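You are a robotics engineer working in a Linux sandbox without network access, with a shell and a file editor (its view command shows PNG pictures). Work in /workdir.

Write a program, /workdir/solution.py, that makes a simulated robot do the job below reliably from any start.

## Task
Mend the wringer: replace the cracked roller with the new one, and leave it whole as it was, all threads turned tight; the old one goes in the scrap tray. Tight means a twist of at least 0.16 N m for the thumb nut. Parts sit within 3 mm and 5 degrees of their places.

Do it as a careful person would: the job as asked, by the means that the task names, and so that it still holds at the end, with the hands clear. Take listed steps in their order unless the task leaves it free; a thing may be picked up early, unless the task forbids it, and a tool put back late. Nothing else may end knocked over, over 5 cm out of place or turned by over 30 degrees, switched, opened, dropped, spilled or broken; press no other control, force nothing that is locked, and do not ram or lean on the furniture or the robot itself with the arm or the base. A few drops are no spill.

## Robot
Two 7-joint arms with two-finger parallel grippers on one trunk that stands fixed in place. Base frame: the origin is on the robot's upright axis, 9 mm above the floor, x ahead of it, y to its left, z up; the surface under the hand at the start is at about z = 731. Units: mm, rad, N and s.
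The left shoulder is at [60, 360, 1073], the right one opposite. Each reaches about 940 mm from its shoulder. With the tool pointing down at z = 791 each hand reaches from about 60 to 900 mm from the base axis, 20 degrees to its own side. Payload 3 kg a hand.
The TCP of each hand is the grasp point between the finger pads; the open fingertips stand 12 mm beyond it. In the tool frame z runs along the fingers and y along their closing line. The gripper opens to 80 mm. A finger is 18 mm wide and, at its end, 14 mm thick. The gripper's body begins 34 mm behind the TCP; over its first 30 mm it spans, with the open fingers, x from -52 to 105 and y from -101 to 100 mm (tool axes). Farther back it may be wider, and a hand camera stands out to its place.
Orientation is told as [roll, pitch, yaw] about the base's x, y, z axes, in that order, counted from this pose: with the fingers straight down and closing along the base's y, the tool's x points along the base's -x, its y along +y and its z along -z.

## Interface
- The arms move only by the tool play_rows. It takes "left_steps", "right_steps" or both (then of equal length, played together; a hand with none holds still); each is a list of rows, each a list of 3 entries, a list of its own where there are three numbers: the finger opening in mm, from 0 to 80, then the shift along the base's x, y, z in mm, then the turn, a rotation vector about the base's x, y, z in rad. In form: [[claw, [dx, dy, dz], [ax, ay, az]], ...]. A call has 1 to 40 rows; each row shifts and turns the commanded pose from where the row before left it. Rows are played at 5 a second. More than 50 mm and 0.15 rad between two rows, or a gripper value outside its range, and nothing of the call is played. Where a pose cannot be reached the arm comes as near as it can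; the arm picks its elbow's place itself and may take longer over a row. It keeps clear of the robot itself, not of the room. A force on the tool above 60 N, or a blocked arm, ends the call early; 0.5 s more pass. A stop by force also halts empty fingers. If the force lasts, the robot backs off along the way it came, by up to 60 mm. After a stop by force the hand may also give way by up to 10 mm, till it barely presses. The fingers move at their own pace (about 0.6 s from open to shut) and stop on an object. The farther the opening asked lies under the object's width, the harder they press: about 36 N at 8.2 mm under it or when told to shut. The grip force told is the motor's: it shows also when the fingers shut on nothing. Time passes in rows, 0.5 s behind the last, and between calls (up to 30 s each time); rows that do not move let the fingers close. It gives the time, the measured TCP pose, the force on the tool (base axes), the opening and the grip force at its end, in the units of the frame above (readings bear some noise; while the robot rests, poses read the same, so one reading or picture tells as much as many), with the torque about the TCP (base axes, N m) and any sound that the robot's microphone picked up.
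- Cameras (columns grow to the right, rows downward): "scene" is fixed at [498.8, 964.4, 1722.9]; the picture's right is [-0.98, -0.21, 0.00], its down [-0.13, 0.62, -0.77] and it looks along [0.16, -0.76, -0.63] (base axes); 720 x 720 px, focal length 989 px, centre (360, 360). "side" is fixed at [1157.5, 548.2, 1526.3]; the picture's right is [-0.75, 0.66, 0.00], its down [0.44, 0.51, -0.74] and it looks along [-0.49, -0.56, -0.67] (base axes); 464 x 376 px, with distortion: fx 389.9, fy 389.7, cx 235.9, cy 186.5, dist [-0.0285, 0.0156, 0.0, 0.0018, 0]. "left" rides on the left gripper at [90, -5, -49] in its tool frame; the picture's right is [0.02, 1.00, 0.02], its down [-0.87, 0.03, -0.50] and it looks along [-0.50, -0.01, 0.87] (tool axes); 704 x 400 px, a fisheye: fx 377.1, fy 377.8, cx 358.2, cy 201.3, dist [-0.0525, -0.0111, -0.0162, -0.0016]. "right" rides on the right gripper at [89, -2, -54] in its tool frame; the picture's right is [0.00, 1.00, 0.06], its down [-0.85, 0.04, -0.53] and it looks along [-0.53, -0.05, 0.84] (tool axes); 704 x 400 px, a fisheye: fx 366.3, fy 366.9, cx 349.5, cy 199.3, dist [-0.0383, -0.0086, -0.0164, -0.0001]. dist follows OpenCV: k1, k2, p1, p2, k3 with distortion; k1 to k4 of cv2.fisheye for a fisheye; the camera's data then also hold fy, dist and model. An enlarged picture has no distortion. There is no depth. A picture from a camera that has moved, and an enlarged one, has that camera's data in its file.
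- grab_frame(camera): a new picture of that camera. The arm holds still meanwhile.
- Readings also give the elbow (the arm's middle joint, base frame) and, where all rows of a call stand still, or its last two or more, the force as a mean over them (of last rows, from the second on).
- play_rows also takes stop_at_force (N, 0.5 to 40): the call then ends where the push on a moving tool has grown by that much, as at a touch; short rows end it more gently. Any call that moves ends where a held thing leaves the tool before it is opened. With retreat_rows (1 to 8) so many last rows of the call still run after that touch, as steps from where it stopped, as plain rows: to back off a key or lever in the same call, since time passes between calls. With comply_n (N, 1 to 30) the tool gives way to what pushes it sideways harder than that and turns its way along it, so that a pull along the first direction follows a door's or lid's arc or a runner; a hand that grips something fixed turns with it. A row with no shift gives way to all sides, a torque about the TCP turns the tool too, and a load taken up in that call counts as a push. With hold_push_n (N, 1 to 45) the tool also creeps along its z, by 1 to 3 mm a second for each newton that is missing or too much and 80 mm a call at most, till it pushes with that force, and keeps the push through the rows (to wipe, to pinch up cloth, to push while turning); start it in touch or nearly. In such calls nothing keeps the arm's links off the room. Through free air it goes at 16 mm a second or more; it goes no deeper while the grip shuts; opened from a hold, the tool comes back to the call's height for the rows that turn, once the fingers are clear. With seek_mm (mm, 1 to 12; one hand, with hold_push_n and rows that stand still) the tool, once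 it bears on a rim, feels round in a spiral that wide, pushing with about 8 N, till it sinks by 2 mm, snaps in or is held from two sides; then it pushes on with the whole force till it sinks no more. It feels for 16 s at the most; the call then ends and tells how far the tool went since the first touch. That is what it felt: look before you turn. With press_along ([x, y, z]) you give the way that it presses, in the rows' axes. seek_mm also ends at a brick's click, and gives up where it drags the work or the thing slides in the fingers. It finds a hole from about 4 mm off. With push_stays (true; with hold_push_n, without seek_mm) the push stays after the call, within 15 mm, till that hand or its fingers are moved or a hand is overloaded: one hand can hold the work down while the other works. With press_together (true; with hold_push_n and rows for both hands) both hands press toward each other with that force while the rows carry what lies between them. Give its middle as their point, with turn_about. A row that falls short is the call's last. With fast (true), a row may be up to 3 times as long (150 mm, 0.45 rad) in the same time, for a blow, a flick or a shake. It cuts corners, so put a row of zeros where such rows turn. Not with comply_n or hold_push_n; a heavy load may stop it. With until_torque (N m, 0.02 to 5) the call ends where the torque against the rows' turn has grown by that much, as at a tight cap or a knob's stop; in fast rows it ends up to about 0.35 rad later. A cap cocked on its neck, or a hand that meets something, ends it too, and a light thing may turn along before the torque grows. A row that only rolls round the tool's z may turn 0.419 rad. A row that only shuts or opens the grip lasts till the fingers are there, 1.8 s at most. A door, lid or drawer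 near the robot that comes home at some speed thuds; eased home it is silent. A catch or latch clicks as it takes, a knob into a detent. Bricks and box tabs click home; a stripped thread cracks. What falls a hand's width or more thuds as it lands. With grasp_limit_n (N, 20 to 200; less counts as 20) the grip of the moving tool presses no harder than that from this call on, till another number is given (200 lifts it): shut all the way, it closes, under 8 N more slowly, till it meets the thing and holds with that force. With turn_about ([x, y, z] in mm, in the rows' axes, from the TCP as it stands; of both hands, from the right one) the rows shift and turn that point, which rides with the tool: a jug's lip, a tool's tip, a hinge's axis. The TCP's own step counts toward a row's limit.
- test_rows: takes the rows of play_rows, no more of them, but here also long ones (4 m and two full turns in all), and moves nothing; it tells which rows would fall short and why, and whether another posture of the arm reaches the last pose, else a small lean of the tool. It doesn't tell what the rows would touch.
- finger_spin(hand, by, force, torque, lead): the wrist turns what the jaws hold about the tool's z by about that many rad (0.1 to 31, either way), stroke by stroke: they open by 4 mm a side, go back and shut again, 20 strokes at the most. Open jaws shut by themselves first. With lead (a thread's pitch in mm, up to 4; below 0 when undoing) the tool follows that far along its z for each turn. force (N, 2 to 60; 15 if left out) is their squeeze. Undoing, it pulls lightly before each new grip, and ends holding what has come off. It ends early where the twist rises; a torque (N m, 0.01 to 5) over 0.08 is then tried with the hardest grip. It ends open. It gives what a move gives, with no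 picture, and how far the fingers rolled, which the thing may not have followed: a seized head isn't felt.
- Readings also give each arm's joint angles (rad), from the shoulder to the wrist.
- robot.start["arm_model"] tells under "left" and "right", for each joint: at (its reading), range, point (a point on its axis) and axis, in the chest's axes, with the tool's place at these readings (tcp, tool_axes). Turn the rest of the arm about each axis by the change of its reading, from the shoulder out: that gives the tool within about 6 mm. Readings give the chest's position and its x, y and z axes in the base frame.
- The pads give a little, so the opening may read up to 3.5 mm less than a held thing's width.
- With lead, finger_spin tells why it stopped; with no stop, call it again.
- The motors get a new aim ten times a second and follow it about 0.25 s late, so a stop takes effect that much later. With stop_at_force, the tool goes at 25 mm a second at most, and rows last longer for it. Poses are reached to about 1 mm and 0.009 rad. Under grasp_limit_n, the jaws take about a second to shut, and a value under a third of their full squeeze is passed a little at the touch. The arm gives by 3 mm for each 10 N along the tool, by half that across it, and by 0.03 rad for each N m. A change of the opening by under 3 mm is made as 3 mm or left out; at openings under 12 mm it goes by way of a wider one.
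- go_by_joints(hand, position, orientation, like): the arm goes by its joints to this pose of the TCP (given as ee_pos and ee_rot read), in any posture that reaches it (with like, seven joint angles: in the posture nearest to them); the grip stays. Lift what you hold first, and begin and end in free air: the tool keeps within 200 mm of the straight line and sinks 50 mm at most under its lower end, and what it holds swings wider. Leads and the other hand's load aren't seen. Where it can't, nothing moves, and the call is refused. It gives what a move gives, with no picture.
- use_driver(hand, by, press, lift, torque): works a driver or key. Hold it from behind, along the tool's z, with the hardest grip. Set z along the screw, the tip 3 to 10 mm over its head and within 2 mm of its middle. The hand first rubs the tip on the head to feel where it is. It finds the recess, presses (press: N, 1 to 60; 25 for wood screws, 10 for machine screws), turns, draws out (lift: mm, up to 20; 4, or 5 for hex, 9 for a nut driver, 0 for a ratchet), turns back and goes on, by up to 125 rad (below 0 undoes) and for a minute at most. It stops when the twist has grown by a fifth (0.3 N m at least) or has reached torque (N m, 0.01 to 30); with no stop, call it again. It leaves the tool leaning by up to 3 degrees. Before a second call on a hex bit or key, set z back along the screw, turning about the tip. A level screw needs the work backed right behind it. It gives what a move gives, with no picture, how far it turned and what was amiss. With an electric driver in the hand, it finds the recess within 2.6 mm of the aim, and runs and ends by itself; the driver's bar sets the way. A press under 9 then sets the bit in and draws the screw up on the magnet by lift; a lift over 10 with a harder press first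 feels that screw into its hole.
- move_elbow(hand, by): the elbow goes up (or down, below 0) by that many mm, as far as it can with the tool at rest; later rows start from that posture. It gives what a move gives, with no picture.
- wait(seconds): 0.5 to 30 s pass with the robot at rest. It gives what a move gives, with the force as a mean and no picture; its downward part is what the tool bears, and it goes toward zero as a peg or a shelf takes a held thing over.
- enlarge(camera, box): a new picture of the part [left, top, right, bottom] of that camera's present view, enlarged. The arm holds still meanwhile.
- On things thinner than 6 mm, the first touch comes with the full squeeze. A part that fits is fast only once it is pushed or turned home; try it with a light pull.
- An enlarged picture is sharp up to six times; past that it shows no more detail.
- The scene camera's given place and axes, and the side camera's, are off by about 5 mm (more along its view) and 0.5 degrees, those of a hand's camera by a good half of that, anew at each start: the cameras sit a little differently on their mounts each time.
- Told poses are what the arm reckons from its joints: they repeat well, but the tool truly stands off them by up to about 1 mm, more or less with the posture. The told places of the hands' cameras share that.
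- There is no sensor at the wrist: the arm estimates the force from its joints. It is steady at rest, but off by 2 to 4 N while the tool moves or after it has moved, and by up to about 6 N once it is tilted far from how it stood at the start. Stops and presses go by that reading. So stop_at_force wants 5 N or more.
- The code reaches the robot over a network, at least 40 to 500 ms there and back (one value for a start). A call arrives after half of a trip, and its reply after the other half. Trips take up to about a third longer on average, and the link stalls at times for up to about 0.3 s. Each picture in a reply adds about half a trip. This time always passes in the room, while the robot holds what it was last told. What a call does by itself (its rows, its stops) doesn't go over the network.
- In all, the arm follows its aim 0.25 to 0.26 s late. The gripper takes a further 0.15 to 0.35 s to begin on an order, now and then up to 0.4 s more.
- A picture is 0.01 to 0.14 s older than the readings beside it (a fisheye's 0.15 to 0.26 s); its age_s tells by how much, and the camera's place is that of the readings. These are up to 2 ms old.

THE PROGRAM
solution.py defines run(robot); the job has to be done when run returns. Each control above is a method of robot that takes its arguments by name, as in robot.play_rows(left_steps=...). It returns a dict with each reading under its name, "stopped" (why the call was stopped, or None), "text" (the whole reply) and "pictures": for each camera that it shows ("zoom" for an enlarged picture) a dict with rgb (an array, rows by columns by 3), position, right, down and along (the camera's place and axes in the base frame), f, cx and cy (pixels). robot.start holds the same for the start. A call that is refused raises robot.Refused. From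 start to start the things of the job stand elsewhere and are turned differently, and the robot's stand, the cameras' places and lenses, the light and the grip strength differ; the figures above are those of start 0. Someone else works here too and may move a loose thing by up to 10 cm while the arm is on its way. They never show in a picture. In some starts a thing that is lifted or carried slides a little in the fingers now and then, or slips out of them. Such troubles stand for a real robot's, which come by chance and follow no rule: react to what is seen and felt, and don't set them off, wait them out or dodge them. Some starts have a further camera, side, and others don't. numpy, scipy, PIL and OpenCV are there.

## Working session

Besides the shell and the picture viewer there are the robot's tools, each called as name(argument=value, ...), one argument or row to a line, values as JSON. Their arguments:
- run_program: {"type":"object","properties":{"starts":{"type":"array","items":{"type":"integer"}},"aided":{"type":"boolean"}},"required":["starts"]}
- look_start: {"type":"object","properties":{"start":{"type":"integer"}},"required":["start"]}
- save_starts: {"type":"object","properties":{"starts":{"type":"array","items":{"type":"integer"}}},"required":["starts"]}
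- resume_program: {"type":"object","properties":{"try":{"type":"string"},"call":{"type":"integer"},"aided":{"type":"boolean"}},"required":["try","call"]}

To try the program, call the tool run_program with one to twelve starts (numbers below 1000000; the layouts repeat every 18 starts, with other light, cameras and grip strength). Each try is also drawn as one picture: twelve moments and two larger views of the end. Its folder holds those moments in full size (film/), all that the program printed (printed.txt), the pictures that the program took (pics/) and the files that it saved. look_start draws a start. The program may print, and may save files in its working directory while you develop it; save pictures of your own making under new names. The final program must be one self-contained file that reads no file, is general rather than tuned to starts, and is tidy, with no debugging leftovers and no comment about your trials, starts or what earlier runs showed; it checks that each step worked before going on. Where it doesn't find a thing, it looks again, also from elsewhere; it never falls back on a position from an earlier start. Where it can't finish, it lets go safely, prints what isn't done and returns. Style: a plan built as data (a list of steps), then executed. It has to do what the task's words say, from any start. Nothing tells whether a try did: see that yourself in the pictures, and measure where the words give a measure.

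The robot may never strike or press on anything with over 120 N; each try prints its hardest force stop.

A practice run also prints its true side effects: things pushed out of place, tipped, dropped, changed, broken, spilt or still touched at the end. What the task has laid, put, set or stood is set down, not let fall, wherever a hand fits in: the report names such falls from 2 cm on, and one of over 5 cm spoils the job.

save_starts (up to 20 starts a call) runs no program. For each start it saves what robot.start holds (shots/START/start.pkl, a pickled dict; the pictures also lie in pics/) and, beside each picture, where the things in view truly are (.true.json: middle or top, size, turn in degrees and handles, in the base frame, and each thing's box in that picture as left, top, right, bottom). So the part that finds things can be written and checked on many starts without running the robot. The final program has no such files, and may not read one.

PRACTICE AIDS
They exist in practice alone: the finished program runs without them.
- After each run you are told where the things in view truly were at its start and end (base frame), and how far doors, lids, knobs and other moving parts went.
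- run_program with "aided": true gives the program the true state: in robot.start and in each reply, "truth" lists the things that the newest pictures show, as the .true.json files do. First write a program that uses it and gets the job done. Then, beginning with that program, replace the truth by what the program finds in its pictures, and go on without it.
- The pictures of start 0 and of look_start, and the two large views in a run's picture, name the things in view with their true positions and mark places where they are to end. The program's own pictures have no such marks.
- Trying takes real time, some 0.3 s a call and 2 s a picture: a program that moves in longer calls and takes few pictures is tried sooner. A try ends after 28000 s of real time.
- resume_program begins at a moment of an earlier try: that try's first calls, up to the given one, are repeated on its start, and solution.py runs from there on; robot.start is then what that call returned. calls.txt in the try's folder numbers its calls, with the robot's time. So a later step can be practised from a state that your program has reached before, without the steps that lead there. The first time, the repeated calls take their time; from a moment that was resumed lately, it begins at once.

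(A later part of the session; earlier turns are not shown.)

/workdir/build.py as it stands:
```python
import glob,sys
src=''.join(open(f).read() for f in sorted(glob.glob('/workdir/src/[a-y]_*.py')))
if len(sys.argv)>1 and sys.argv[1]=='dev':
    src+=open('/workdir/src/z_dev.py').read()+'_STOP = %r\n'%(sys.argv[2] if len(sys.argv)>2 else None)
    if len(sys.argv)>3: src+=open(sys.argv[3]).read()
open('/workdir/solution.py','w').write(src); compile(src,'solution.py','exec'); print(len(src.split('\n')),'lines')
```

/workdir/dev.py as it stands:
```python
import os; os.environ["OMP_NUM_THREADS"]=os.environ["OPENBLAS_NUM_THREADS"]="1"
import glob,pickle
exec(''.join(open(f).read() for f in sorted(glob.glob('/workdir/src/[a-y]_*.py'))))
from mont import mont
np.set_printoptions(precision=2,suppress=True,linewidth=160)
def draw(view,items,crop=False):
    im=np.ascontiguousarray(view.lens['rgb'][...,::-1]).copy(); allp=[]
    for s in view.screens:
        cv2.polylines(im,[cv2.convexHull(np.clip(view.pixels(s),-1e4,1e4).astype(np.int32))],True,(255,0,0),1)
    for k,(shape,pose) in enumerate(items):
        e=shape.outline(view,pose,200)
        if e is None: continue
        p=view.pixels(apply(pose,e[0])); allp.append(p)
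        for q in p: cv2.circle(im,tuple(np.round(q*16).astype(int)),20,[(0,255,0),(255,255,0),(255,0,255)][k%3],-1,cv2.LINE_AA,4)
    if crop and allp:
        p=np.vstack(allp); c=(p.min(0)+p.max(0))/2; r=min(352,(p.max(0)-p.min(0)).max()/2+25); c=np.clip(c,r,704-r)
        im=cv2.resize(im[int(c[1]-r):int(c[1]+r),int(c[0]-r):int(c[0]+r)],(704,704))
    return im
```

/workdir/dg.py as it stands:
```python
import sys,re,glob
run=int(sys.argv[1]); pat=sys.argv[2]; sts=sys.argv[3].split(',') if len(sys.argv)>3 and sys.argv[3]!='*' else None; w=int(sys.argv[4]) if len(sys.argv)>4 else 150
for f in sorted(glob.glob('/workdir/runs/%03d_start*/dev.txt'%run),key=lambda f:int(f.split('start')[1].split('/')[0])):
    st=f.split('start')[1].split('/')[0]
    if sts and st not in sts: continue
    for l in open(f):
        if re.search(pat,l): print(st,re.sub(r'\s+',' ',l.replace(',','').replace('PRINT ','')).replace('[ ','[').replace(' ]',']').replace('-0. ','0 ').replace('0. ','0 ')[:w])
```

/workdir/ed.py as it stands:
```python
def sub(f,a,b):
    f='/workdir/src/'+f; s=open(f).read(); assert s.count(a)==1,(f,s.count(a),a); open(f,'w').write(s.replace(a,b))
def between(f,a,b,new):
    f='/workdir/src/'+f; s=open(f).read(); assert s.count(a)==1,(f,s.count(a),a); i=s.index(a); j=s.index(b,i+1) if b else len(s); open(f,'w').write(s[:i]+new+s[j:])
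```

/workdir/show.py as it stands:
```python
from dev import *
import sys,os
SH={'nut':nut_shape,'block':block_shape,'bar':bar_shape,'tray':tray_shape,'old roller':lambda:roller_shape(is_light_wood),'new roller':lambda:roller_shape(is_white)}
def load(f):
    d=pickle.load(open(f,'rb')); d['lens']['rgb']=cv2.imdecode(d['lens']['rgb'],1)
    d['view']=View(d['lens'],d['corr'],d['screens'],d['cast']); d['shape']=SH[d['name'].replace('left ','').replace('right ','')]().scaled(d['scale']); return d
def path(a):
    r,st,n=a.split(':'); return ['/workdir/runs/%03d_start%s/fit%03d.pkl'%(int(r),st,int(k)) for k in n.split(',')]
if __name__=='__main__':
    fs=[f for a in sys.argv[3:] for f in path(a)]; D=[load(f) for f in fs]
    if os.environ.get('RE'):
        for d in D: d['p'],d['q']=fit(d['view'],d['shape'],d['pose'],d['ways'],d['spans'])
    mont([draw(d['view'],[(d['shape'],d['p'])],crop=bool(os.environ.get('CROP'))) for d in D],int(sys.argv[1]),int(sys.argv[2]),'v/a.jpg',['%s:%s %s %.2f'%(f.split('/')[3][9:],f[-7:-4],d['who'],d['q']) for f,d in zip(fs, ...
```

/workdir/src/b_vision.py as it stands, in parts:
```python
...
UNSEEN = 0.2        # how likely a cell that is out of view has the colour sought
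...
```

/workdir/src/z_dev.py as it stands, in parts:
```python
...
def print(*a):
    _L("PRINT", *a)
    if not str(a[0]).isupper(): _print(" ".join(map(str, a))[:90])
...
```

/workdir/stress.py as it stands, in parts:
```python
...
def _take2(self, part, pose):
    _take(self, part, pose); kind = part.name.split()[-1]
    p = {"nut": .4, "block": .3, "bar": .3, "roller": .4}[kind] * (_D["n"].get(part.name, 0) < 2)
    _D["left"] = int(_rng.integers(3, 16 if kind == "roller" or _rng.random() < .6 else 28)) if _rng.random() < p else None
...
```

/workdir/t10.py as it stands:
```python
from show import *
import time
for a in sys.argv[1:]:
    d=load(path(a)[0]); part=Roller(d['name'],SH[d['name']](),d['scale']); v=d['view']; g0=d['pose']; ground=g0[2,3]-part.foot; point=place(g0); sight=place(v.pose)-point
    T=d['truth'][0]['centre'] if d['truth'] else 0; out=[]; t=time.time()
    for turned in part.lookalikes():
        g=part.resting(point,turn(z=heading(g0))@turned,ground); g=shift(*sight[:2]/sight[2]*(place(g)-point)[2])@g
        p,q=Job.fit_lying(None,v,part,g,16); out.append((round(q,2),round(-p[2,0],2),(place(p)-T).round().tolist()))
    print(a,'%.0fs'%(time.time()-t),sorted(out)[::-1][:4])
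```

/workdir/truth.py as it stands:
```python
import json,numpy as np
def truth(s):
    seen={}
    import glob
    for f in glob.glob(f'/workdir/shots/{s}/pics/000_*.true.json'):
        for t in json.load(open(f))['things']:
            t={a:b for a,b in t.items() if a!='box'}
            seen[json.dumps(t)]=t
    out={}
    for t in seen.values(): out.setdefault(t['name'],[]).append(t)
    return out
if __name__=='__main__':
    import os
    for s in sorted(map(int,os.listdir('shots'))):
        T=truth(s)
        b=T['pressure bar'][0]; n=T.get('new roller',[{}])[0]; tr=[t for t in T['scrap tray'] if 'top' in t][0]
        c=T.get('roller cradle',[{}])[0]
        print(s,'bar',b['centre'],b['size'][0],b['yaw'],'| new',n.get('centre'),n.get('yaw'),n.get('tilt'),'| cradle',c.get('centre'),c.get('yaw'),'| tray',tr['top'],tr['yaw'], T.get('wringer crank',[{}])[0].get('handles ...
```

```bash
cd /workdir && sed -i 's/Job.fit_lying(None,v,part,g,16); out.append((round(q,2),round(-p\[2,0\],2)/Job.fit_lying(None,v,part,g,int(os.environ["S"])); out.append((round(q,2),round(float(-p[2,0]),2)/' t10.py && S=30 python t10.py 22:11:34 18:12:43 18:12:45; S=40 python t10.py 22:11:34 18:12:43; grep "fit_lying old" runs/022_start11/dev.txt | head -60 | awk 'NR%2==1' | grep -E "at \[ ?7[0-5]" | cut -c1-110 | head
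```

```text
22:11:34 22s [(0.25, 0.31, [17.0, 10.0, -18.0]), (0.16, -0.04, [19.0, 25.0, -40.0]), (0.14, 0.17, [19.0, 15.0, -34.0]), (0.11, -0.28, [-6.0, 10.0, -17.0])]
18:12:43 25s [(0.49, -0.34, [-1.0, -0.0, 2.0]), (0.16, 0.02, [11.0, -7.0, -27.0]), (0.14, 0.13, [20.0, 5.0, -21.0]), (0.13, -0.55, [-14.0, -1.0, 21.0])]
18:12:45 25s [(0.12, 0.45, [93.0, 7.0, 23.0]), (0.12, 0.3, [107.0, -4.0, 8.0]), (0.1, -0.0, [132.0, -16.0, -21.0]), (0.09, 0.09, [111.0, -14.0, 4.0])]
22:11:34 23s [(0.25, 0.31, [17.0, 10.0, -18.0]), (0.16, -0.04, [19.0, 24.0, -40.0]), (0.14, 0.14, [18.0, 15.0, -34.0]), (0.13, 0.56, [1.0, -1.0, -1.0])]
18:12:43 27s [(0.49, -0.34, [-1.0, -0.0, 2.0]), (0.17, -0.05, [11.0, -10.0, -32.0]), (0.17, -0.22, [7.0, -0.0, -11.0]), (0.14, 0.1, [19.0, 5.0, -22.0])]
FIT 34 fit_lying old roller q=0.27 d=[16.54  2.41  0.  ] [0.   0.   1.58] at [ 733.37 -131.69  760.48] err [ 2
FIT 44 fit_lying old roller q=0.39 d=[-1.29 -8.57  0.  ] [ 0.    0.   -2.94] at [ 731.47 -108.54  760.48] err 
FIT 50 fit_lying old roller q=0.07 d=[ 4.29 -0.07  0.  ] [ 0.    0.   -0.61] at [ 718.48 -417.49  752.06] err 
FIT 58 fit_lying old roller q=0.13 d=[11.6  -5.55  0.  ] [0.   0.   2.97] at [ 727.81 -108.87  752.06] err [ 1
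FIT 64 fit_lying old roller q=0.01 d=[7.66 0.06 0.  ] [ 0.   0.  -2.2] at [741.55 251.84 752.06] err [ 32.55 4
FIT 70 fit_lying old roller q=0.32 d=[-20.41   1.41   0.  ] [ 0.    0.   -1.62] at [ 711.62 -221.84  752.06] e
FIT 83 fit_lying old roller q=0.26 d=[16.53  2.77  0.  ] [0.   0.   1.56] at [ 733.36 -132.05  760.48] err [ 2
FIT 91 fit_lying old roller q=0.12 d=[11.43 -2.65  0.  ] [0.   0.   4.63] at [ 759.62 -149.53  760.48] err [ 5
```

```bash
cd /workdir && S=16 python t10.py 22:11:44 22:11:58 22:11:70; S=36 python t10.py 22:11:44 22:11:58 22:11:70
```

```text
22:11:44 21s [(0.09, 0.48, [-19.0, 35.0, -16.0]), (0.09, -0.49, [-3.0, 4.0, -7.0]), (0.08, -0.14, [13.0, 20.0, -19.0]), (0.07, -0.04, [18.0, 41.0, -37.0])]
22:11:58 23s [(0.26, 0.59, [13.0, -19.0, 3.0]), (0.19, 0.13, [14.0, 55.0, -47.0]), (0.13, 0.34, [8.0, 44.0, -39.0]), (0.13, -0.08, [23.0, 38.0, -45.0])]
22:11:70 22s [(0.19, -0.42, [-42.0, 39.0, -14.0]), (0.18, 0.64, [-44.0, 61.0, 2.0]), (0.1, 0.39, [-19.0, 28.0, -13.0]), (0.08, -0.3, [-24.0, 7.0, -28.0])]
22:11:44 25s [(0.19, -0.27, [13.0, 18.0, -17.0]), (0.12, 0.62, [-72.0, -22.0, 11.0]), (0.12, 0.53, [-47.0, 5.0, -15.0]), (0.12, -0.43, [7.0, -10.0, -4.0])]
22:11:58 26s [(0.22, 0.59, [4.0, -1.0, 1.0]), (0.18, 0.13, [15.0, 55.0, -48.0]), (0.15, 0.32, [11.0, 40.0, -35.0]), (0.13, -0.2, [38.0, 51.0, -41.0])]
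22:11:70 26s [(0.23, 0.41, [1.0, -8.0, -8.0]), (0.23, -0.62, [-71.0, 96.0, 2.0]), (0.21, 0.6, [-30.0, 62.0, 1.0]), (0.19, -0.42, [-42.0, 39.0, -14.0])]
```

```bash
cd /workdir
sed -i 's/p = {"nut": .4, "block": .3, "bar": .3, "roller": .4}/p = {"nut": .15, "block": .45, "bar": .3, "roller": .4}/' stress.py && python build.py dev none stress.py && python -m pyflakes solution.py 2>/dev/null | head; python t7.py 2>&1 | tail -4 | cut -c1-200
```

```text
1743 lines
14 bb R -40 -0.15 0.5| tray0.3 or R +0 -0.26 0.6| 1 pick0.4 nr L +0 0.26 0.7| ln L 0.00 0.3| lb L 0.00 0.6| rn R 0.00 0.4| rb R 0.00 0.6| 2s
15 bb R +0 0.00 0.4| tray0.3 or R +0 -0.00 0.4| 1 pick0.4 nr R +0 -0.00 0.4| ln L -0.35 0.3| lb R -0.15 0.5| rn R 0.00 0.3| rb R 0.00 0.5| 2s
16 bb L +20 -0.15 0.4| tray0.3 or R +0 -0.26 0.6| 1 pick0.4 nr L +0 0.26 0.6| ln L 0.00 0.3| lb L 0.00 0.5| rn R 0.00 0.4| rb R -0.15 0.6| 2s
17 bb L +0 -0.15 0.4| tray0.4 or R +0 -0.26 0.6| 1 pick0.4 nr L +0 0.13 0.5| ln L 0.00 0.3| lb L 0.00 0.5| rn R 0.00 0.4| rb R 0.00 0.6| 2s
```

run_program(
  starts=[0,2,4,5,6,7,8,9,12,13,15,16],
  aided=true,
)

```text
start 0: the program ran to its end; ended at 759 s after 483 calls; force stops 0; side effects: wringer nut1 on the floor; picture: runs/023_start0/film.png
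truly, at the start (base frame, mm): new roller middle [792.0, 205.0, 749.0], turned -101.0 degrees; bearing block middle [792.0, -29.0, 867.0], turned -96.0 degrees; bearing block middle [769.0, -252.0, 867.0], turned -96.0 degrees; pressure bar middle [780.0, -141.0, 897.0], turned -96.0 degrees; thumb nut middle [795.0, 1.0, 910.0], turned -96.0 degrees; thumb nut middle [765.0, -282.0, 910.0], turned -96.0 degrees; cracked roller middle [780.0, -141.0, 839.0], turned -96.0 degrees; scrap tray top [601.0, -423.0, 735.0], turned -106.0 degrees; scrap tray middle [601.0, -423.0, 745.0], turned -106.0 degrees; wringer crank middle [779.0, -158.0, 805.0], turned to -0.0 degrees (shut 0.0, open 360.0)
truly, at the end (base frame, mm): new roller middle [792.0, 205.0, 749.0], turned -101.0 degrees; bearing block middle [793.0, -29.0, 867.0], turned -96.0 degrees; bearing block middle [769.0, -252.0, 867.0], turned -96.0 degrees; pressure bar middle [781.0, -141.0, 897.0], turned -96.0 degrees; thumb nut middle [674.0, 5.0, 737.0], turned 78.0 degrees; thumb nut middle [656.0, 111.0, -3.0], turned -159.0 degrees; cracked roller middle [781.0, -141.0, 839.0], turned -96.0 degrees; scrap tray top [601.0, -423.0, 735.0], turned -106.0 degrees; scrap tray middle [601.0, -423.0, 745.0], turned -106.0 degrees
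truly, parts that move: wringer crank turns from 0 (shut) to 360 (open) degrees: -0 at the start, -0 to -0 on the way, -0 at the end
remove right nut: it slipped out of the fingers
remove right nut: the right nut is not between the fingers
remove right nut: the right nut is not between the fingers
remove right nut: the right nut is not between the fingers
remove right nut: the right nut is not between the fingers
remove right nut: the right nut is not between the fingers
Not done: remove right nut, remove bar, remove right block, remove left block, scrap old r

start 2: the program ran to its end; ended at 479 s after 222 calls; force stops 0; side effects: none; picture: runs/023_start2/film.png
truly, at the start (base frame, mm): new roller middle [662.0, 266.0, 749.0], turned -59.0 degrees; bearing block middle [787.0, 26.0, 865.0], turned -91.0 degrees; bearing block middle [783.0, -197.0, 865.0], turned -91.0 degrees; pressure bar middle [785.0, -85.0, 894.0], turned -91.0 degrees; thumb nut middle [788.0, 56.0, 908.0], turned -91.0 degrees; thumb nut middle [782.0, -226.0, 908.0], turned -91.0 degrees; cracked roller middle [785.0, -85.0, 837.0], turned -91.0 degrees; scrap tray top [636.0, -361.0, 734.0], turned -99.0 degrees; scrap tray middle [636.0, -361.0, 744.0], turned -99.0 degrees
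truly, at the end (base frame, mm): new roller middle [662.0, 266.0, 749.0], turned -59.0 degrees; bearing block middle [613.0, 6.0, 743.0], turned -26.0 degrees; bearing block middle [655.0, -57.0, 752.0], turned -91.0 degrees; pressure bar middle [775.0, -496.0, 737.0], turned -80.0 degrees; thumb nut middle [664.0, 56.0, 736.0], turned -144.0 degrees; thumb nut middle [665.0, -145.0, 736.0], turned -120.0 degrees; cracked roller middle [784.0, -85.0, 837.0], turned -91.0 degrees; scrap tray top [636.0, -361.0, 734.0], turned -99.0 degrees; roller cradle middle [729.0, 304.0, 736.0], turned -40.0 degrees; wringer crank middle [785.0, -102.0, 803.0], turned to -0.0 degrees (shut 0.0, open 360.0); scrap tray middle [636.0, -361.0, 744.0], turned -99.0 degrees
truly, parts that move: wringer crank turns from 0 (shut) to 360 (open) degrees: -0 at the start, -0 to -0 on the way, -0 at the end
remove left block: it slipped out of the fingers
~~~~~^^^^^^
  File "solution.py", line 1737, in _find2
    try: _find(self, part, *v)
         ~~~~~^^^^^^^^^^^^^^^^
  File "solution.py", line 1109, in find
    for sure, pose in itertools.chain.from_iterable(self.spot(part, view) for view in views):
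                      ~~~~~~~~~~~~~~~~~~~~~~~~~~~~~^^^^^^^^^^^^^^^^^^^^^^^^^^^^^^^^^^^^^^^^^
  File "solution.py", line 1125, in spot
    & (distances(np.vstack([0 * X, *taken, *part.tried * part.astray])) > 8))
                                            ~~~~~~~~~~~^~~~~~~~~~~~~
TypeError: can't multiply sequence by non-int of type 'numpy.bool'

start 4: the program ran to its end; ended at 442 s after 206 calls; force stops 0; side effects: none; picture: runs/023_start4/film.png
truly, at the start (base frame, mm): new roller middle [679.0, 131.0, 767.0], turned -86.0 degrees; bearing block middle [775.0, 50.0, 891.0], turned -91.0 degrees; bearing block middle [773.0, -186.0, 891.0], turned -91.0 degrees; pressure bar middle [774.0, -68.0, 922.0], turned -91.0 degrees; thumb nut middle [776.0, 81.0, 936.0], turned -91.0 degrees; thumb nut middle [773.0, -217.0, 936.0], turned -91.0 degrees; cracked roller middle [774.0, -68.0, 862.0], turned -91.0 degrees; scrap tray top [627.0, -331.0, 752.0], turned -85.0 degrees; scrap tray middle [627.0, -331.0, 763.0], turned -85.0 degrees; wringer crank middle [774.0, -86.0, 826.0], turned to -0.0 degrees (shut 0.0, open 360.0)
truly, at the end (base frame, mm): new roller middle [679.0, 131.0, 767.0], turned -86.0 degrees; bearing block middle [746.0, 306.0, 762.0], turned 55.0 degrees; bearing block middle [606.0, -35.0, 772.0], turned -91.0 degrees; pressure bar middle [756.0, -455.0, 756.0], turned -79.0 degrees; thumb nut middle [773.0, 226.0, 755.0], turned -29.0 degrees; thumb nut middle [644.0, -105.0, 755.0], turned -119.0 degrees; cracked roller middle [775.0, -68.0, 862.0], turned -91.0 degrees; scrap tray top [627.0, -331.0, 752.0], turned -85.0 degrees; roller cradle middle [618.0, 119.0, 755.0], turned -77.0 degrees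; scrap tray middle [627.0, -331.0, 763.0], turned -85.0 degrees
truly, parts that move: wringer crank turns from 0 (shut) to 360 (open) degrees: -0 at the start, -0 to -0 on the way, -0 at the end
remove bar: it slipped out of the fingers
remove left block: it slipped out of the fingers
~~~~~^^^^^^
  File "solution.py", line 1737, in _find2
    try: _find(self, part, *v)
         ~~~~~^^^^^^^^^^^^^^^^
  File "solution.py", line 1109, in find
    for sure, pose in itertools.chain.from_iterable(self.spot(part, view) for view in views):
                      ~~~~~~~~~~~~~~~~~~~~~~~~~~~~~^^^^^^^^^^^^^^^^^^^^^^^^^^^^^^^^^^^^^^^^^
  File "solution.py", line 1125, in spot
    & (distances(np.vstack([0 * X, *taken, *part.tried * part.astray])) > 8))
                                            ~~~~~~~~~~~^~~~~~~~~~~~~
TypeError: can't multiply sequence by non-int of type 'numpy.bool'

start 5: the program ran to its end; ended at 419 s after 212 calls; force stops 0; side effects: none; picture: runs/023_start5/film.png
truly, at the start (base frame, mm): new roller middle [675.0, 173.0, 758.0], turned -108.0 degrees; bearing block middle [770.0, 44.0, 870.0], turned -90.0 degrees; bearing block middle [770.0, -181.0, 870.0], turned -90.0 degrees; pressure bar middle [770.0, -69.0, 900.0], turned -90.0 degrees; thumb nut middle [770.0, 74.0, 913.0], turned -90.0 degrees; thumb nut middle [770.0, -211.0, 913.0], turned -90.0 degrees; cracked roller middle [770.0, -69.0, 842.0], turned -90.0 degrees; scrap tray top [631.0, -365.0, 738.0], turned -104.0 degrees; roller cradle middle [666.0, 144.0, 740.0], turned -108.0 degrees
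truly, at the end (base frame, mm): new roller middle [675.0, 173.0, 758.0], turned -108.0 degrees; bearing block middle [754.0, 354.0, 747.0], turned -39.0 degrees; bearing block middle [635.0, -54.0, 757.0], turned -90.0 degrees; pressure bar middle [775.0, -476.0, 741.0], turned -101.0 degrees; thumb nut middle [785.0, 235.0, 740.0], turned -26.0 degrees; thumb nut middle [655.0, -145.0, 740.0], turned -119.0 degrees; cracked roller middle [769.0, -69.0, 842.0], turned -90.0 degrees; scrap tray top [631.0, -365.0, 738.0], turned -104.0 degrees; roller cradle middle [666.0, 144.0, 740.0], turned -108.0 degrees; scrap tray middle [631.0, -365.0, 748.0], turned -104.0 degrees
truly, parts that move: wringer crank turns from 0 (shut) to 360 (open) degrees: -0 at the start, -0 to -0 on the way, -0 at the end
remove left block: it slipped out of the fingers
remove left block: it slipped out of the fingers
~~~~~^^^^^^
  File "solution.py", line 1737, in _find2
    try: _find(self, part, *v)
         ~~~~~^^^^^^^^^^^^^^^^
  File "solution.py", line 1109, in find
    for sure, pose in itertools.chain.from_iterable(self.spot(part, view) for view in views):
                      ~~~~~~~~~~~~~~~~~~~~~~~~~~~~~^^^^^^^^^^^^^^^^^^^^^^^^^^^^^^^^^^^^^^^^^
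  File "solution.py", line 1125, in spot
    & (distances(np.vstack([0 * X, *taken, *part.tried * part.astray])) > 8))
                                            ~~~~~~~~~~~^~~~~~~~~~~~~
TypeError: can't multiply sequence by non-int of type 'numpy.bool'

start 6: the program ran to its end; ended at 449 s after 231 calls; force stops 0; side effects: none; picture: runs/023_start6/film.png
truly, at the start (base frame, mm): new roller middle [620.0, 297.0, 765.0], turned -100.0 degrees; bearing block middle [784.0, 83.0, 876.0], turned -95.0 degrees; bearing block middle [765.0, -138.0, 876.0], turned -95.0 degrees; pressure bar middle [774.0, -28.0, 905.0], turned -95.0 degrees; thumb nut middle [786.0, 113.0, 918.0], turned -95.0 degrees; thumb nut middle [762.0, -168.0, 918.0], turned -95.0 degrees; cracked roller middle [774.0, -28.0, 848.0], turned -95.0 degrees; scrap tray top [582.0, -293.0, 744.0], turned -98.0 degrees; roller cradle middle [620.0, 297.0, 747.0], turned -100.0 degrees; scrap tray middle [582.0, -293.0, 755.0], turned -98.0 degrees
truly, at the end (base frame, mm): new roller middle [620.0, 297.0, 765.0], turned -100.0 degrees; bearing block middle [765.0, 315.0, 754.0], turned 73.0 degrees; bearing block middle [747.0, -314.0, 763.0], turned -95.0 degrees; pressure bar middle [625.0, 44.0, 748.0], turned -106.0 degrees; thumb nut middle [735.0, 215.0, 747.0], turned -158.0 degrees; thumb nut middle [645.0, -85.0, 747.0], turned 102.0 degrees; cracked roller middle [775.0, -28.0, 848.0], turned -95.0 degrees; scrap tray top [582.0, -293.0, 744.0], turned -98.0 degrees; roller cradle middle [620.0, 297.0, 747.0], turned -100.0 degrees; scrap tray middle [582.0, -293.0, 755.0], turned -98.0 degrees; wringer crank middle [773.0, -45.0, 814.0],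 turned to -0.0 degrees (shut 0.0, open 360.0)
truly, parts that move: wringer crank turns from 0 (shut) to 360 (open) degrees: -0 at the start, -0 to -0 on the way, -0 at the end
remove bar: it slipped out of the fingers
remove left block: it slipped out of the fingers
remove left block: it slipped out of the fingers
~~~~~^^^^^^
  File "solution.py", line 1737, in _find2
    try: _find(self, part, *v)
         ~~~~~^^^^^^^^^^^^^^^^
  File "solution.py", line 1109, in find
    for sure, pose in itertools.chain.from_iterable(self.spot(part, view) for view in views):
                      ~~~~~~~~~~~~~~~~~~~~~~~~~~~~~^^^^^^^^^^^^^^^^^^^^^^^^^^^^^^^^^^^^^^^^^
  File "solution.py", line 1125, in spot
    & (distances(np.vstack([0 * X, *taken, *part.tried * part.astray])) > 8))
                                            ~~~~~~~~~~~^~~~~~~~~~~~~
TypeError: can't multiply sequence by non-int of type 'numpy.bool'

start 7: the program ran to its end; ended at 972 s after 445 calls; force stops 0; side effects: none; picture: runs/023_start7/film.png
truly, at the start (base frame, mm): new roller middle [634.0, 213.0, 757.0], turned -118.0 degrees; bearing block middle [767.0, 132.0, 876.0], turned -86.0 degrees; bearing block middle [783.0, -105.0, 876.0], turned -86.0 degrees; pressure bar middle [775.0, 13.0, 907.0], turned -86.0 degrees; thumb nut middle [765.0, 164.0, 921.0], turned -86.0 degrees; thumb nut middle [786.0, -137.0, 921.0], turned -86.0 degrees; cracked roller middle [775.0, 13.0, 846.0], turned -86.0 degrees; scrap tray top [650.0, -269.0, 736.0], turned -99.0 degrees
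truly, at the end (base frame, mm): new roller middle [775.0, 13.0, 846.0], turned -86.0 degrees; bearing block middle [767.0, 132.0, 876.0], turned -86.0 degrees; bearing block middle [784.0, -106.0, 876.0], turned -86.0 degrees; pressure bar middle [776.0, 14.0, 907.0], turned -86.0 degrees; thumb nut middle [765.0, 164.0, 921.0], turned -147.0 degrees; thumb nut middle [786.0, -137.0, 921.0], turned -177.0 degrees; cracked roller middle [649.0, -271.0, 756.0], turned -99.0 degrees; scrap tray top [650.0, -269.0, 736.0], turned -99.0 degrees
truly, parts that move: wringer crank turns from 0 (shut) to 360 (open) degrees: -0 at the start, -0 to -0 on the way, -0 at the end
remove left block: it slipped out of the fingers
The wringer is mended.

start 8: the program ran to its end; ended at 683 s after 336 calls; force stops 0; side effects: none; picture: runs/023_start8/film.png
truly, at the start (base frame, mm): new roller middle [664.0, 201.0, 760.0], turned -93.0 degrees; bearing block middle [793.0, -27.0, 880.0], turned -96.0 degrees; bearing block middle [767.0, -265.0, 880.0], turned -96.0 degrees; pressure bar middle [780.0, -146.0, 911.0], turned -96.0 degrees; thumb nut middle [797.0, 5.0, 926.0], turned -96.0 degrees; thumb nut middle [763.0, -297.0, 926.0], turned -96.0 degrees; cracked roller middle [780.0, -146.0, 850.0], turned -96.0 degrees; scrap tray top [617.0, -420.0, 738.0], turned -100.0 degrees
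truly, at the end (base frame, mm): new roller middle [780.0, -146.0, 850.0], turned -96.0 degrees; bearing block middle [673.0, 25.0, 758.0], turned 173.0 degrees; bearing block middle [615.0, -126.0, 758.0], turned -96.0 degrees; pressure bar middle [735.0, -576.0, 742.0], turned -108.0 degrees; thumb nut middle [663.0, -63.0, 741.0], turned -165.0 degrees; thumb nut middle [644.0, -196.0, 741.0], turned 117.0 degrees; cracked roller middle [622.0, -428.0, 759.0], turned -100.0 degrees; scrap tray top [617.0, -420.0, 738.0], turned -100.0 degrees; roller cradle middle [664.0, 201.0, 741.0], turned -93.0 degrees; wringer crank middle [778.0, -164.0, 813.0], turned to -0.0 degrees (shut 0.0, open 360.0); scrap tray middle [617.0, -420.0, 749.0], turned -100.0 degrees
truly, parts that move: wringer crank turns from 0 (shut) to 360 (open) degrees: -0 at the start, -0 to -0 on the way, -0 at the end
remove bar: it slipped out of the fingers
install left block: it slipped out of the fingers
~~~~~^^^^^^
  File "solution.py", line 1737, in _find2
    try: _find(self, part, *v)
         ~~~~~^^^^^^^^^^^^^^^^
  File "solution.py", line 1109, in find
    for sure, pose in itertools.chain.from_iterable(self.spot(part, view) for view in views):
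                      ~~~~~~~~~~~~~~~~~~~~~~~~~~~~~^^^^^^^^^^^^^^^^^^^^^^^^^^^^^^^^^^^^^^^^^
  File "solution.py", line 1125, in spot
    & (distances(np.vstack([0 * X, *taken, *part.tried * part.astray])) > 8))
                                            ~~~~~~~~~~~^~~~~~~~~~~~~
TypeError: can't multiply sequence by non-int of type 'numpy.bool'

start 9: the program ran to its end; ended at 645 s after 327 calls; force stops 0; side effects: none; picture: runs/023_start9/film.png
truly, at the start (base frame, mm): new roller middle [724.0, 217.0, 750.0], turned -84.0 degrees; bearing block middle [770.0, -43.0, 874.0], turned -97.0 degrees; bearing block middle [742.0, -277.0, 874.0], turned -97.0 degrees; pressure bar middle [756.0, -160.0, 905.0], turned -97.0 degrees; thumb nut middle [774.0, -12.0, 920.0], turned -97.0 degrees; thumb nut middle [738.0, -309.0, 920.0], turned -97.0 degrees; cracked roller middle [756.0, -160.0, 845.0], turned -97.0 degrees; scrap tray top [595.0, -419.0, 735.0], turned -79.0 degrees; scrap tray middle [595.0, -419.0, 746.0], turned -79.0 degrees; wringer crank middle [754.0, -178.0, 809.0], turned to -0.0 degrees (shut 0.0, open 360.0)
truly, at the end (base frame, mm): new roller middle [756.0, -161.0, 845.0], turned -97.0 degrees; bearing block middle [615.0, -115.0, 745.0], turned -21.0 degrees; bearing block middle [725.0, -454.0, 755.0], turned -97.0 degrees; pressure bar middle [586.0, 211.0, 739.0], turned -97.0 degrees; thumb nut middle [-16.0, 178.0, 52.0], turned 102.0 degrees; thumb nut middle [625.0, -195.0, 738.0], turned -128.0 degrees; cracked roller middle [594.0, -422.0, 755.0], turned -79.0 degrees; scrap tray top [595.0, -419.0, 735.0], turned -79.0 degrees; wringer crank middle [754.0, -178.0, 809.0], turned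 to -0.0 degrees (shut 0.0, open 360.0); scrap tray middle [595.0, -419.0, 746.0], turned -79.0 degrees
truly, parts that move: wringer crank turns from 0 (shut) to 360 (open) degrees: -0 at the start, -0 to -0 on the way, -0 at the end
install new roller: it slipped out of the fingers
install new roller: it slipped out of the fingers
install left block: it slipped out of the fingers
install left block: it slipped out of the fingers
~~~~~^^^^^^
  File "solution.py", line 1737, in _find2
    try: _find(self, part, *v)
         ~~~~~^^^^^^^^^^^^^^^^
  File "solution.py", line 1109, in find
    for sure, pose in itertools.chain.from_iterable(self.spot(part, view) for view in views):
                      ~~~~~~~~~~~~~~~~~~~~~~~~~~~~~^^^^^^^^^^^^^^^^^^^^^^^^^^^^^^^^^^^^^^^^^
  File "solution.py", line 1125, in spot
    & (distances(np.vstack([0 * X, *taken, *part.tried * part.astray])) > 8))
                                            ~~~~~~~~~~~^~~~~~~~~~~~~
TypeError: can't multiply sequence by non-int of type 'numpy.bool'

start 12: the program ran to its end; ended at 526 s after 238 calls; force stops 0; side effects: none; picture: runs/023_start12/film.png
truly, at the start (base frame, mm): new roller middle [734.0, 388.0, 761.0], turned -109.0 degrees; bearing block middle [777.0, 130.0, 876.0], turned -84.0 degrees; bearing block middle [802.0, -96.0, 876.0], turned -84.0 degrees; pressure bar middle [789.0, 17.0, 906.0], turned -84.0 degrees; thumb nut middle [773.0, 160.0, 920.0], turned -84.0 degrees; thumb nut middle [805.0, -126.0, 920.0], turned -84.0 degrees; cracked roller middle [789.0, 17.0, 848.0], turned -84.0 degrees; scrap tray top [677.0, -268.0, 742.0], turned -91.0 degrees; scrap tray middle [677.0, -268.0, 753.0], turned -91.0 degrees; wringer crank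 middle [791.0, -1.0, 813.0], turned to -0.0 degrees (shut 0.0, open 360.0)
truly, at the end (base frame, mm): new roller middle [734.0, 388.0, 761.0], turned -109.0 degrees; bearing block middle [654.0, 53.0, 752.0], turned 142.0 degrees; bearing block middle [806.0, -264.0, 761.0], turned -84.0 degrees; pressure bar middle [615.0, 194.0, 745.0], turned -106.0 degrees; thumb nut middle [654.0, 135.0, 744.0], turned -160.0 degrees; thumb nut middle [675.0, -44.0, 744.0], turned 128.0 degrees; cracked roller middle [790.0, 17.0, 848.0], turned -84.0 degrees; scrap tray top [677.0, -268.0, 742.0], turned -91.0 degrees; wringer crank middle [791.0, -1.0, 813.0], turned to -0.0 degrees (shut 0.0, open 360.0)
truly, parts that move: wringer crank turns from 0 (shut) to 360 (open) degrees: -0 at the start, -0 to -0 on the way, -0 at the end
remove left nut: it slipped out of the fingers
remove left block: it slipped out of the fingers
~~~~~^^^^^^
  File "solution.py", line 1737, in _find2
    try: _find(self, part, *v)
         ~~~~~^^^^^^^^^^^^^^^^
  File "solution.py", line 1109, in find
    for sure, pose in itertools.chain.from_iterable(self.spot(part, view) for view in views):
                      ~~~~~~~~~~~~~~~~~~~~~~~~~~~~~^^^^^^^^^^^^^^^^^^^^^^^^^^^^^^^^^^^^^^^^^
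  File "solution.py", line 1125, in spot
    & (distances(np.vstack([0 * X, *taken, *part.tried * part.astray])) > 8))
                                            ~~~~~~~~~~~^~~~~~~~~~~~~
TypeError: can't multiply sequence by non-int of type 'numpy.bool'

start 13: the program ran to its end; ended at 229 s after 129 calls; force stops 0; side effects: wringer nut0 is still touched; picture: runs/023_start13/film.png
truly, at the start (base frame, mm): new roller middle [304.0, 559.0, 768.0], turned -54.0 degrees; bearing block middle [563.0, 557.0, 878.0], turned -49.0 degrees; bearing block middle [708.0, 389.0, 878.0], turned -49.0 degrees; pressure bar middle [635.0, 473.0, 907.0], turned -49.0 degrees; thumb nut middle [544.0, 580.0, 921.0], turned -49.0 degrees; thumb nut middle [727.0, 366.0, 921.0], turned -49.0 degrees; cracked roller middle [635.0, 473.0, 850.0], turned -49.0 degrees; scrap tray top [707.0, 176.0, 747.0], turned -49.0 degrees; scrap tray middle [707.0, 176.0, 757.0], turned -49.0 degrees; roller cradle middle [304.0, 559.0, 750.0], turned -54.0 degrees
truly, at the end (base frame, mm): new roller middle [304.0, 559.0, 768.0], turned -54.0 degrees; bearing block middle [563.0, 557.0, 878.0], turned -49.0 degrees; bearing block middle [708.0, 389.0, 878.0], turned -49.0 degrees; pressure bar middle [635.0, 473.0, 907.0], turned -49.0 degrees; thumb nut middle [366.0, 505.0, 1171.0], turned -148.0 degrees; thumb nut middle [727.0, 366.0, 921.0], turned -49.0 degrees; cracked roller middle [635.0, 473.0, 850.0], turned -49.0 degrees; scrap tray top [707.0, 176.0, 747.0], turned -49.0 degrees; roller cradle middle [304.0, 559.0, 750.0], turned -54.0 degrees
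truly, parts that move: wringer crank turns from 0 (shut) to 360 (open) degrees: -0 at the start, -0 to -0 on the way, -0 at the end
remove left nut: it found no way there; nothing moved
remove left nut: it found no way there; nothing moved
remove left nut: it found no way there; nothing moved
remove left nut: it found no way there; nothing moved
remove left nut: it found no way there; nothing moved
remove left nut: it found no way there; nothing moved
stand clear: it found no way there; nothing moved
stand clear: it found no way there; nothing moved
stand clear: it found no way there; nothing moved
stand clear: it found no way there; nothing moved
stand clear: it found no way there; nothing moved
stand clear: it found no way there; nothing moved
Not done: remove left nut, remove right nut, remove bar, remove right block, remove left b

start 15: the program ran to its end; ended at 3124 s after 546 calls; force stops 0; side effects: wringer scrap was pushed out of place; wringer old was dropped, not set down; wringer scrap hangs over the edge; picture: runs/023_start15/film.png
truly, at the start (base frame, mm): new roller middle [680.0, 98.0, 774.0], turned -90.0 degrees; bearing block middle [779.0, -16.0, 888.0], turned -94.0 degrees; bearing block middle [761.0, -244.0, 888.0], turned -94.0 degrees; pressure bar middle [770.0, -130.0, 918.0], turned -94.0 degrees; thumb nut middle [781.0, 14.0, 932.0], turned -94.0 degrees; thumb nut middle [759.0, -274.0, 932.0], turned -94.0 degrees; cracked roller middle [770.0, -130.0, 859.0], turned -94.0 degrees; scrap tray top [615.0, -396.0, 753.0], turned -86.0 degrees; scrap tray middle [615.0, -396.0, 764.0], turned -86.0 degrees
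truly, at the end (base frame, mm): new roller middle [680.0, 98.0, 774.0], turned -90.0 degrees; bearing block middle [605.0, -26.0, 772.0], turned -94.0 degrees; bearing block middle [595.0, -126.0, 772.0], turned -94.0 degrees; pressure bar middle [727.0, -513.0, 757.0], turned -83.0 degrees; thumb nut middle [656.0, -95.0, 756.0], turned 12.0 degrees; thumb nut middle [644.0, -175.0, 756.0], turned -123.0 degrees; cracked roller middle [515.0, -311.0, 768.0], turned -52.0 degrees; scrap tray top [513.0, -422.0, 753.0], turned -51.0 degrees; scrap tray middle [513.0, -422.0, 764.0], turned -51.0 degrees
truly, parts that move: wringer crank turns from 0 (shut) to 360 (open) degrees: -0 at the start, -0 to -0 on the way, -0 at the end
scrap old roller: it slipped out of the fingers
scrap old roller: the fingers did not close on the old roller
scrap old roller: the fingers did not close on the old roller
scrap old roller: the fingers did not close on the old roller
scrap old roller: the fingers did not close on the old roller
scrap old roller: the fingers did not close on the old roller
Not done: scrap old roller, install new roller, install left block, install right block, i

start 16: the program ran to its end; ended at 466 s after 211 calls; force stops 0; side effects: none; picture: runs/023_start16/film.png
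truly, at the start (base frame, mm): new roller middle [733.0, 378.0, 762.0], turned -116.0 degrees; bearing block middle [775.0, 125.0, 879.0], turned -84.0 degrees; bearing block middle [797.0, -97.0, 879.0], turned -84.0 degrees; pressure bar middle [786.0, 14.0, 909.0], turned -84.0 degrees; thumb nut middle [773.0, 154.0, 922.0], turned -84.0 degrees; thumb nut middle [800.0, -127.0, 922.0], turned -84.0 degrees; cracked roller middle [786.0, 14.0, 852.0], turned -84.0 degrees; scrap tray top [671.0, -270.0, 748.0], turned -94.0 degrees; scrap tray middle [671.0, -270.0, 758.0], turned -94.0 degrees; wringer crank middle [788.0, -3.0, 817.0], turned to -0.0 degrees (shut 0.0, open 360.0)
truly, at the end (base frame, mm): new roller middle [733.0, 378.0, 762.0], turned -116.0 degrees; bearing block middle [776.0, 125.0, 879.0], turned -84.0 degrees; bearing block middle [615.0, -15.0, 766.0], turned 98.0 degrees; pressure bar middle [595.0, 195.0, 751.0], turned -96.0 degrees; thumb nut middle [655.0, 125.0, 750.0], turned -39.0 degrees; thumb nut middle [674.0, -55.0, 750.0], turned -110.0 degrees; cracked roller middle [786.0, 14.0, 851.0], turned -84.0 degrees; scrap tray top [671.0, -270.0, 748.0], turned -94.0 degrees; wringer crank middle [788.0, -3.0, 817.0], turned to -0.0 degrees (shut 0.0, open 360.0); scrap tray middle [671.0, -270.0, 758.0], turned -94.0 degrees
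truly, parts that move: wringer crank turns from 0 (shut) to 360 (open) degrees: -0 at the start, -0 to -0 on the way, -0 at the end
remove right block: it slipped out of the fingers
~~~~~^^^^^^
  File "solution.py", line 1737, in _find2
    try: _find(self, part, *v)
         ~~~~~^^^^^^^^^^^^^^^^
  File "solution.py", line 1109, in find
    for sure, pose in itertools.chain.from_iterable(self.spot(part, view) for view in views):
                      ~~~~~~~~~~~~~~~~~~~~~~~~~~~~~^^^^^^^^^^^^^^^^^^^^^^^^^^^^^^^^^^^^^^^^^
  File "solution.py", line 1125, in spot
    & (distances(np.vstack([0 * X, *taken, *part.tried * part.astray])) > 8))
                                            ~~~~~~~~~~~^~~~~~~~~~~~~
TypeError: can't multiply sequence by non-int of type 'numpy.bool'
```

```bash
cd /workdir
python - <<'E'
from ed import *
sub('f_job.py','*part.tried * part.astray]','*(part.tried if part.astray else [])]')
E
grep " c[0-9]* t.* l " runs/023_start13/dev.txt | sed -E 's/F \[.*w [-0-9. ]+J/J/; s/ +/ /g; s/,//g; s/_play2//' | awk 'NR<26 || NR%8==0' | cut -c1-120 | tail -22; grep " c[0-9]* t.* l " runs/023_start13/dev.txt | sed -E 's/F \[.*w [-0-9. ]+J/J/; s/ +/ /g; s/,//g; s/_play2//' | grep -n "" | sed -n '44,52p' | cut -c1-130; grep -c UNTWIST runs/02[23]_start*/dev.txt | grep -v ":0"
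```

```text
 c23 t44.1 l 35  [545.1 580.6 939.2] [0.002 -0.001 -0.361] J [-0.3 0.1 -0.2 2.3 0. 0.7 -0.8] stopped in row 19 (left han
 c25 t46.0 l 1  [545.2 580.7 968.9] [0.002 -0.001 -0.361] J [-0.3 0.1 -0.2 2.2 0. 0.8 -0.8]
 c26 t48.8 l 10  [767.4 328.8 1018.2] [0.005 0.0 -0.78] J [-0. 0.5 0.1 1.4 -0. 1.2 -0.7]
 c29 t52.1 l 4  [734.6 364.1 975.3] [0.005 -0.002 -0.78] J [-0. 0.5 0. 1.7 -0. 1. -0.8]
 c32 t58.3 l 18  [731.4 367.3 957.6] [-0.002 -0.002 -2.878] J [-0.3 0.5 0.4 1.7 -0.2 1. -2.8]
 c34 t60.2 l 1  [732.3 366.6 958.3] [-0.002 0.0 -2.876] J [-0.3 0.5 0.4 1.7 -0.2 1. -2.8]
 c35 t61.5 l 3  [732.4 366.2 950.2] [0.005 0.002 -2.878] J [-0.3 0.5 0.4 1.7 -0.2 1. -2.8]
 c38 t70.3 l 32  [723.5 361.2 957.5] [0.002 0.002 1.309] J [ 0.2 0.5 -0.2 1.7 0.1 1. 1.2]
 c40 t72.2 l 1  [725.2 361.7 957.8] [0.002 0.002 1.309] J [ 0.2 0.5 -0.2 1.7 0.1 1. 1.2]
 c41 t73.5 l 3  [725.2 361.7 950.1] [0.002 0.002 1.309] J [ 0.2 0.5 -0.2 1.7 0.1 1. 1.2]
 c44 t79.7 l 19  [723.7 370.0 947.5] [0.003 0.002 -0.785] J [-0.1 0.5 0.1 1.7 -0. 0.9 -0.8]
 c47 t82.3 l 1  [727.7 365.5 962.2] [0.003 0.002 -0.785] J [-0.1 0.5 0.1 1.7 -0. 1. -0.8]
 c48 t84.0 l 2  [727.7 365.5 962.3] [0.003 0.002 -0.785] J [-0.1 0.5 0.1 1.7 -0. 1. -0.8]
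 c49 t88.1 l 35  [727.9 365.8 939.1] [0.003 0.002 -0.785] J [-0.1 0.5 0.1 1.7 -0. 0.9 -0.8] stopped in row 18 (left hand
 c51 t90.1 l 1  [727.8 366.1 968.5] [0.003 0.002 -0.785] J [-0.1 0.5 0.1 1.7 -0. 1. -0.8]
 c52 t92.7 l 6  [647.0 233.3 1032.1] [-0.005 -0.002 -0.23] J [ 0.1 0.2 0.1 1.9 -0. 1. -0. ]
 c65 t121.3 l 11  [544.2 579.7 930.3] [-0.005 0.0 1.738] J [ 0.8 0.5 -1.3 2.2 0.7 0.9 0.8]
 c73 t146.9 l 11  [544.1 580.4 934.4] [-0.003 0.0 1.739] J [ 0.8 0.5 -1.3 2.2 0.6 0.9 0.9]
 c81 t163.6 l 1  [544.2 579.8 936.2] [-0.005 -0.004 1.735] J [ 0.8 0.5 -1.3 2.2 0.6 0.8 0.9]
 c92 t185.8 l 9  [366.2 504.9 1221.7] [-0.002 -0.005 0.004] J [ 1.9 0.8 -2.6 2.3 0.4 1.6 -0.9]
 c101 t200.5 l 1  [367.6 504.7 1181.2] [0.0 0.0 -0.002] J [ 1.9 0.9 -2.6 2.4 0.4 1.5 -0.9]
 c110 t216.4 l 9  [367.1 503.9 1222.2] [0.0 0.0 -0.002] J [ 1.9 0.8 -2.6 2.3 0.4 1.6 -0.9]
44: c77 t155.3 l 1  [544.2 579.7 935.1] [-0.004 -0.002 1.735] J [ 0.8 0.5 -1.3 2.2 0.6 0.9 0.9]
45: c78 t158.5 l 11  [543.7 579.7 935.8] [-0.005 -0.002 -2.463] J [ 0.2 0.2 -0.6 2.3 0.1 0.7 -3. ]
46: c79 t161.8 l 11  [544.2 579.8 936.2] [-0.005 -0.002 1.737] J [ 0.8 0.5 -1.3 2.2 0.6 0.8 0.9]
47: c80 t162.8 l 2  [544.2 579.8 936.3] [-0.005 -0.004 1.735] J [ 0.8 0.5 -1.3 2.2 0.6 0.8 0.9]
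48: c81 t163.6 l 1  [544.2 579.8 936.2] [-0.005 -0.004 1.735] J [ 0.8 0.5 -1.3 2.2 0.6 0.8 0.9]
49: c82 t166.8 l 11  [543.7 579.3 936.0] [-0.002 -0.002 -2.459] J [ 0.2 0.2 -0.6 2.3 0.1 0.7 -3. ]
50: c83 t170.2 l 11  [544.3 579.4 937.3] [0.0 0.0 1.737] J [ 0.8 0.4 -1.3 2.2 0.6 0.8 0.9]
51: c84 t171.2 l 2  [543.8 580.1 942.1] [0.0 0.0 1.735] J [ 0.8 0.4 -1.3 2.2 0.6 0.9 0.9]
52: c87 t174.5 l 5  [543.8 579.9 964.9] [0.0 0.0 1.737] J [ 0.9 0.4 -1.4 2.2 0.5 0.9 0.9]
runs/022_start3/dev.txt:2
runs/022_start5/dev.txt:1
runs/022_start7/dev.txt:2
runs/023_start9/dev.txt:1
```

```bash
cd /workdir && python dg.py 23 "DROP|FOUND old|fit_lying tray" 15 140 | head -6; python - <<'E'
import re,glob,numpy as np
for f in sorted(glob.glob('/workdir/runs/02[23]_start*/dev.txt')):
    J={'l':[],'r':[]}
    for l in open(f):
        m=re.match(r' c\d+ t\S+ ([lr]) .* J \[([^\]]*)\]',l)
        if m: J[m[1]].append([float(x) for x in m[2].split()])
    print(f[14:-8].replace('_start',':'),*[np.abs(J[h]).max(0)[[0,2]] for h in 'lr' if J[h]],end=' | ')
E
ls runs/023_start15/pics | sed -n '60,75p' | tr '\n' ' '
```

```text
15 FIT 11 fit_lying tray q=0.91 d=[-2.39 4.43 0.] [0 0 0.99] at [615.72 -397.65 749.19] 0.4s 
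15 DROP old roller [-160.18 76.14 249.31] 
15 FOUND old roller True [-208. 239. 41.] up 0.9 truth ([-200.0 240.0 19.0] 45) 
15 FOUND old roller False [-208. 239. 41.] up 0.9 truth ([-200.0 240.0 19.0] 45) 
15 FOUND old roller False [-208. 239. 41.] up 0.9 truth ([-200.0 240.0 19.0] 45) 
15 FOUND old roller False [-208. 239. 41.] up 0.9 truth ([-200.0 240.0 19.0] 45) 
022:1 [0.6 0.5] [0.9 1. ] | 022:10 [0.5 0.5] [0.5 0.6] | 022:11 [0.5 0.5] [0.5 0.6] | 022:14 [1.2 1.3] [0.6 0.7] | 022:3 [0.6 0.5] [2.1 2.5] | 022:4 [0.5 0.5] [0.6 0.8] | 022:5 [2.3 2.3] [0.6 0.7] | 022:7 [2.4 2.3] [1.  0.8] | 022:8 [0.7 0.5] [0.9 0.8] | 022:9 [0.7 0.7] [0.4 0.6] | 023:0 [0.7 0.5] [0.5 0.7] | 023:12 [0.9 0.5] [0.4 0.5] | 023:13 [1.9 2.6] [0.1 0.4] | 023:15 [0.9 0.8] [1.1 1.1] | 023:16 [0.5 0.5] [0.6 0.7] | 023:2 [0.7 0.4] [0.5 0.7] | 023:4 [0.5 0.5] [0.4 0.7] | 023:5 [0.5 0.5] [0.6 0.7] | 023:6 [0.5 0.5] [0.6 0.7] | 023:7 [0.6 0.5] [0.7 0.8] | 023:8 [1.1 0.6] [1.4 0.9] | 023:9 [0.7 0.7] [2.2 2.3] | 277_zoom.png 286_right.json 286_right.png 287_zoom.json 287_zoom.png 291_zoom.json 291_zoom.png 294_right.json 294_right.png 295_zoom.json 295_zoom.png 296_zoom.json 296_zoom.png 298_zoom.json 298_zoom.png 304_right.json 
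```

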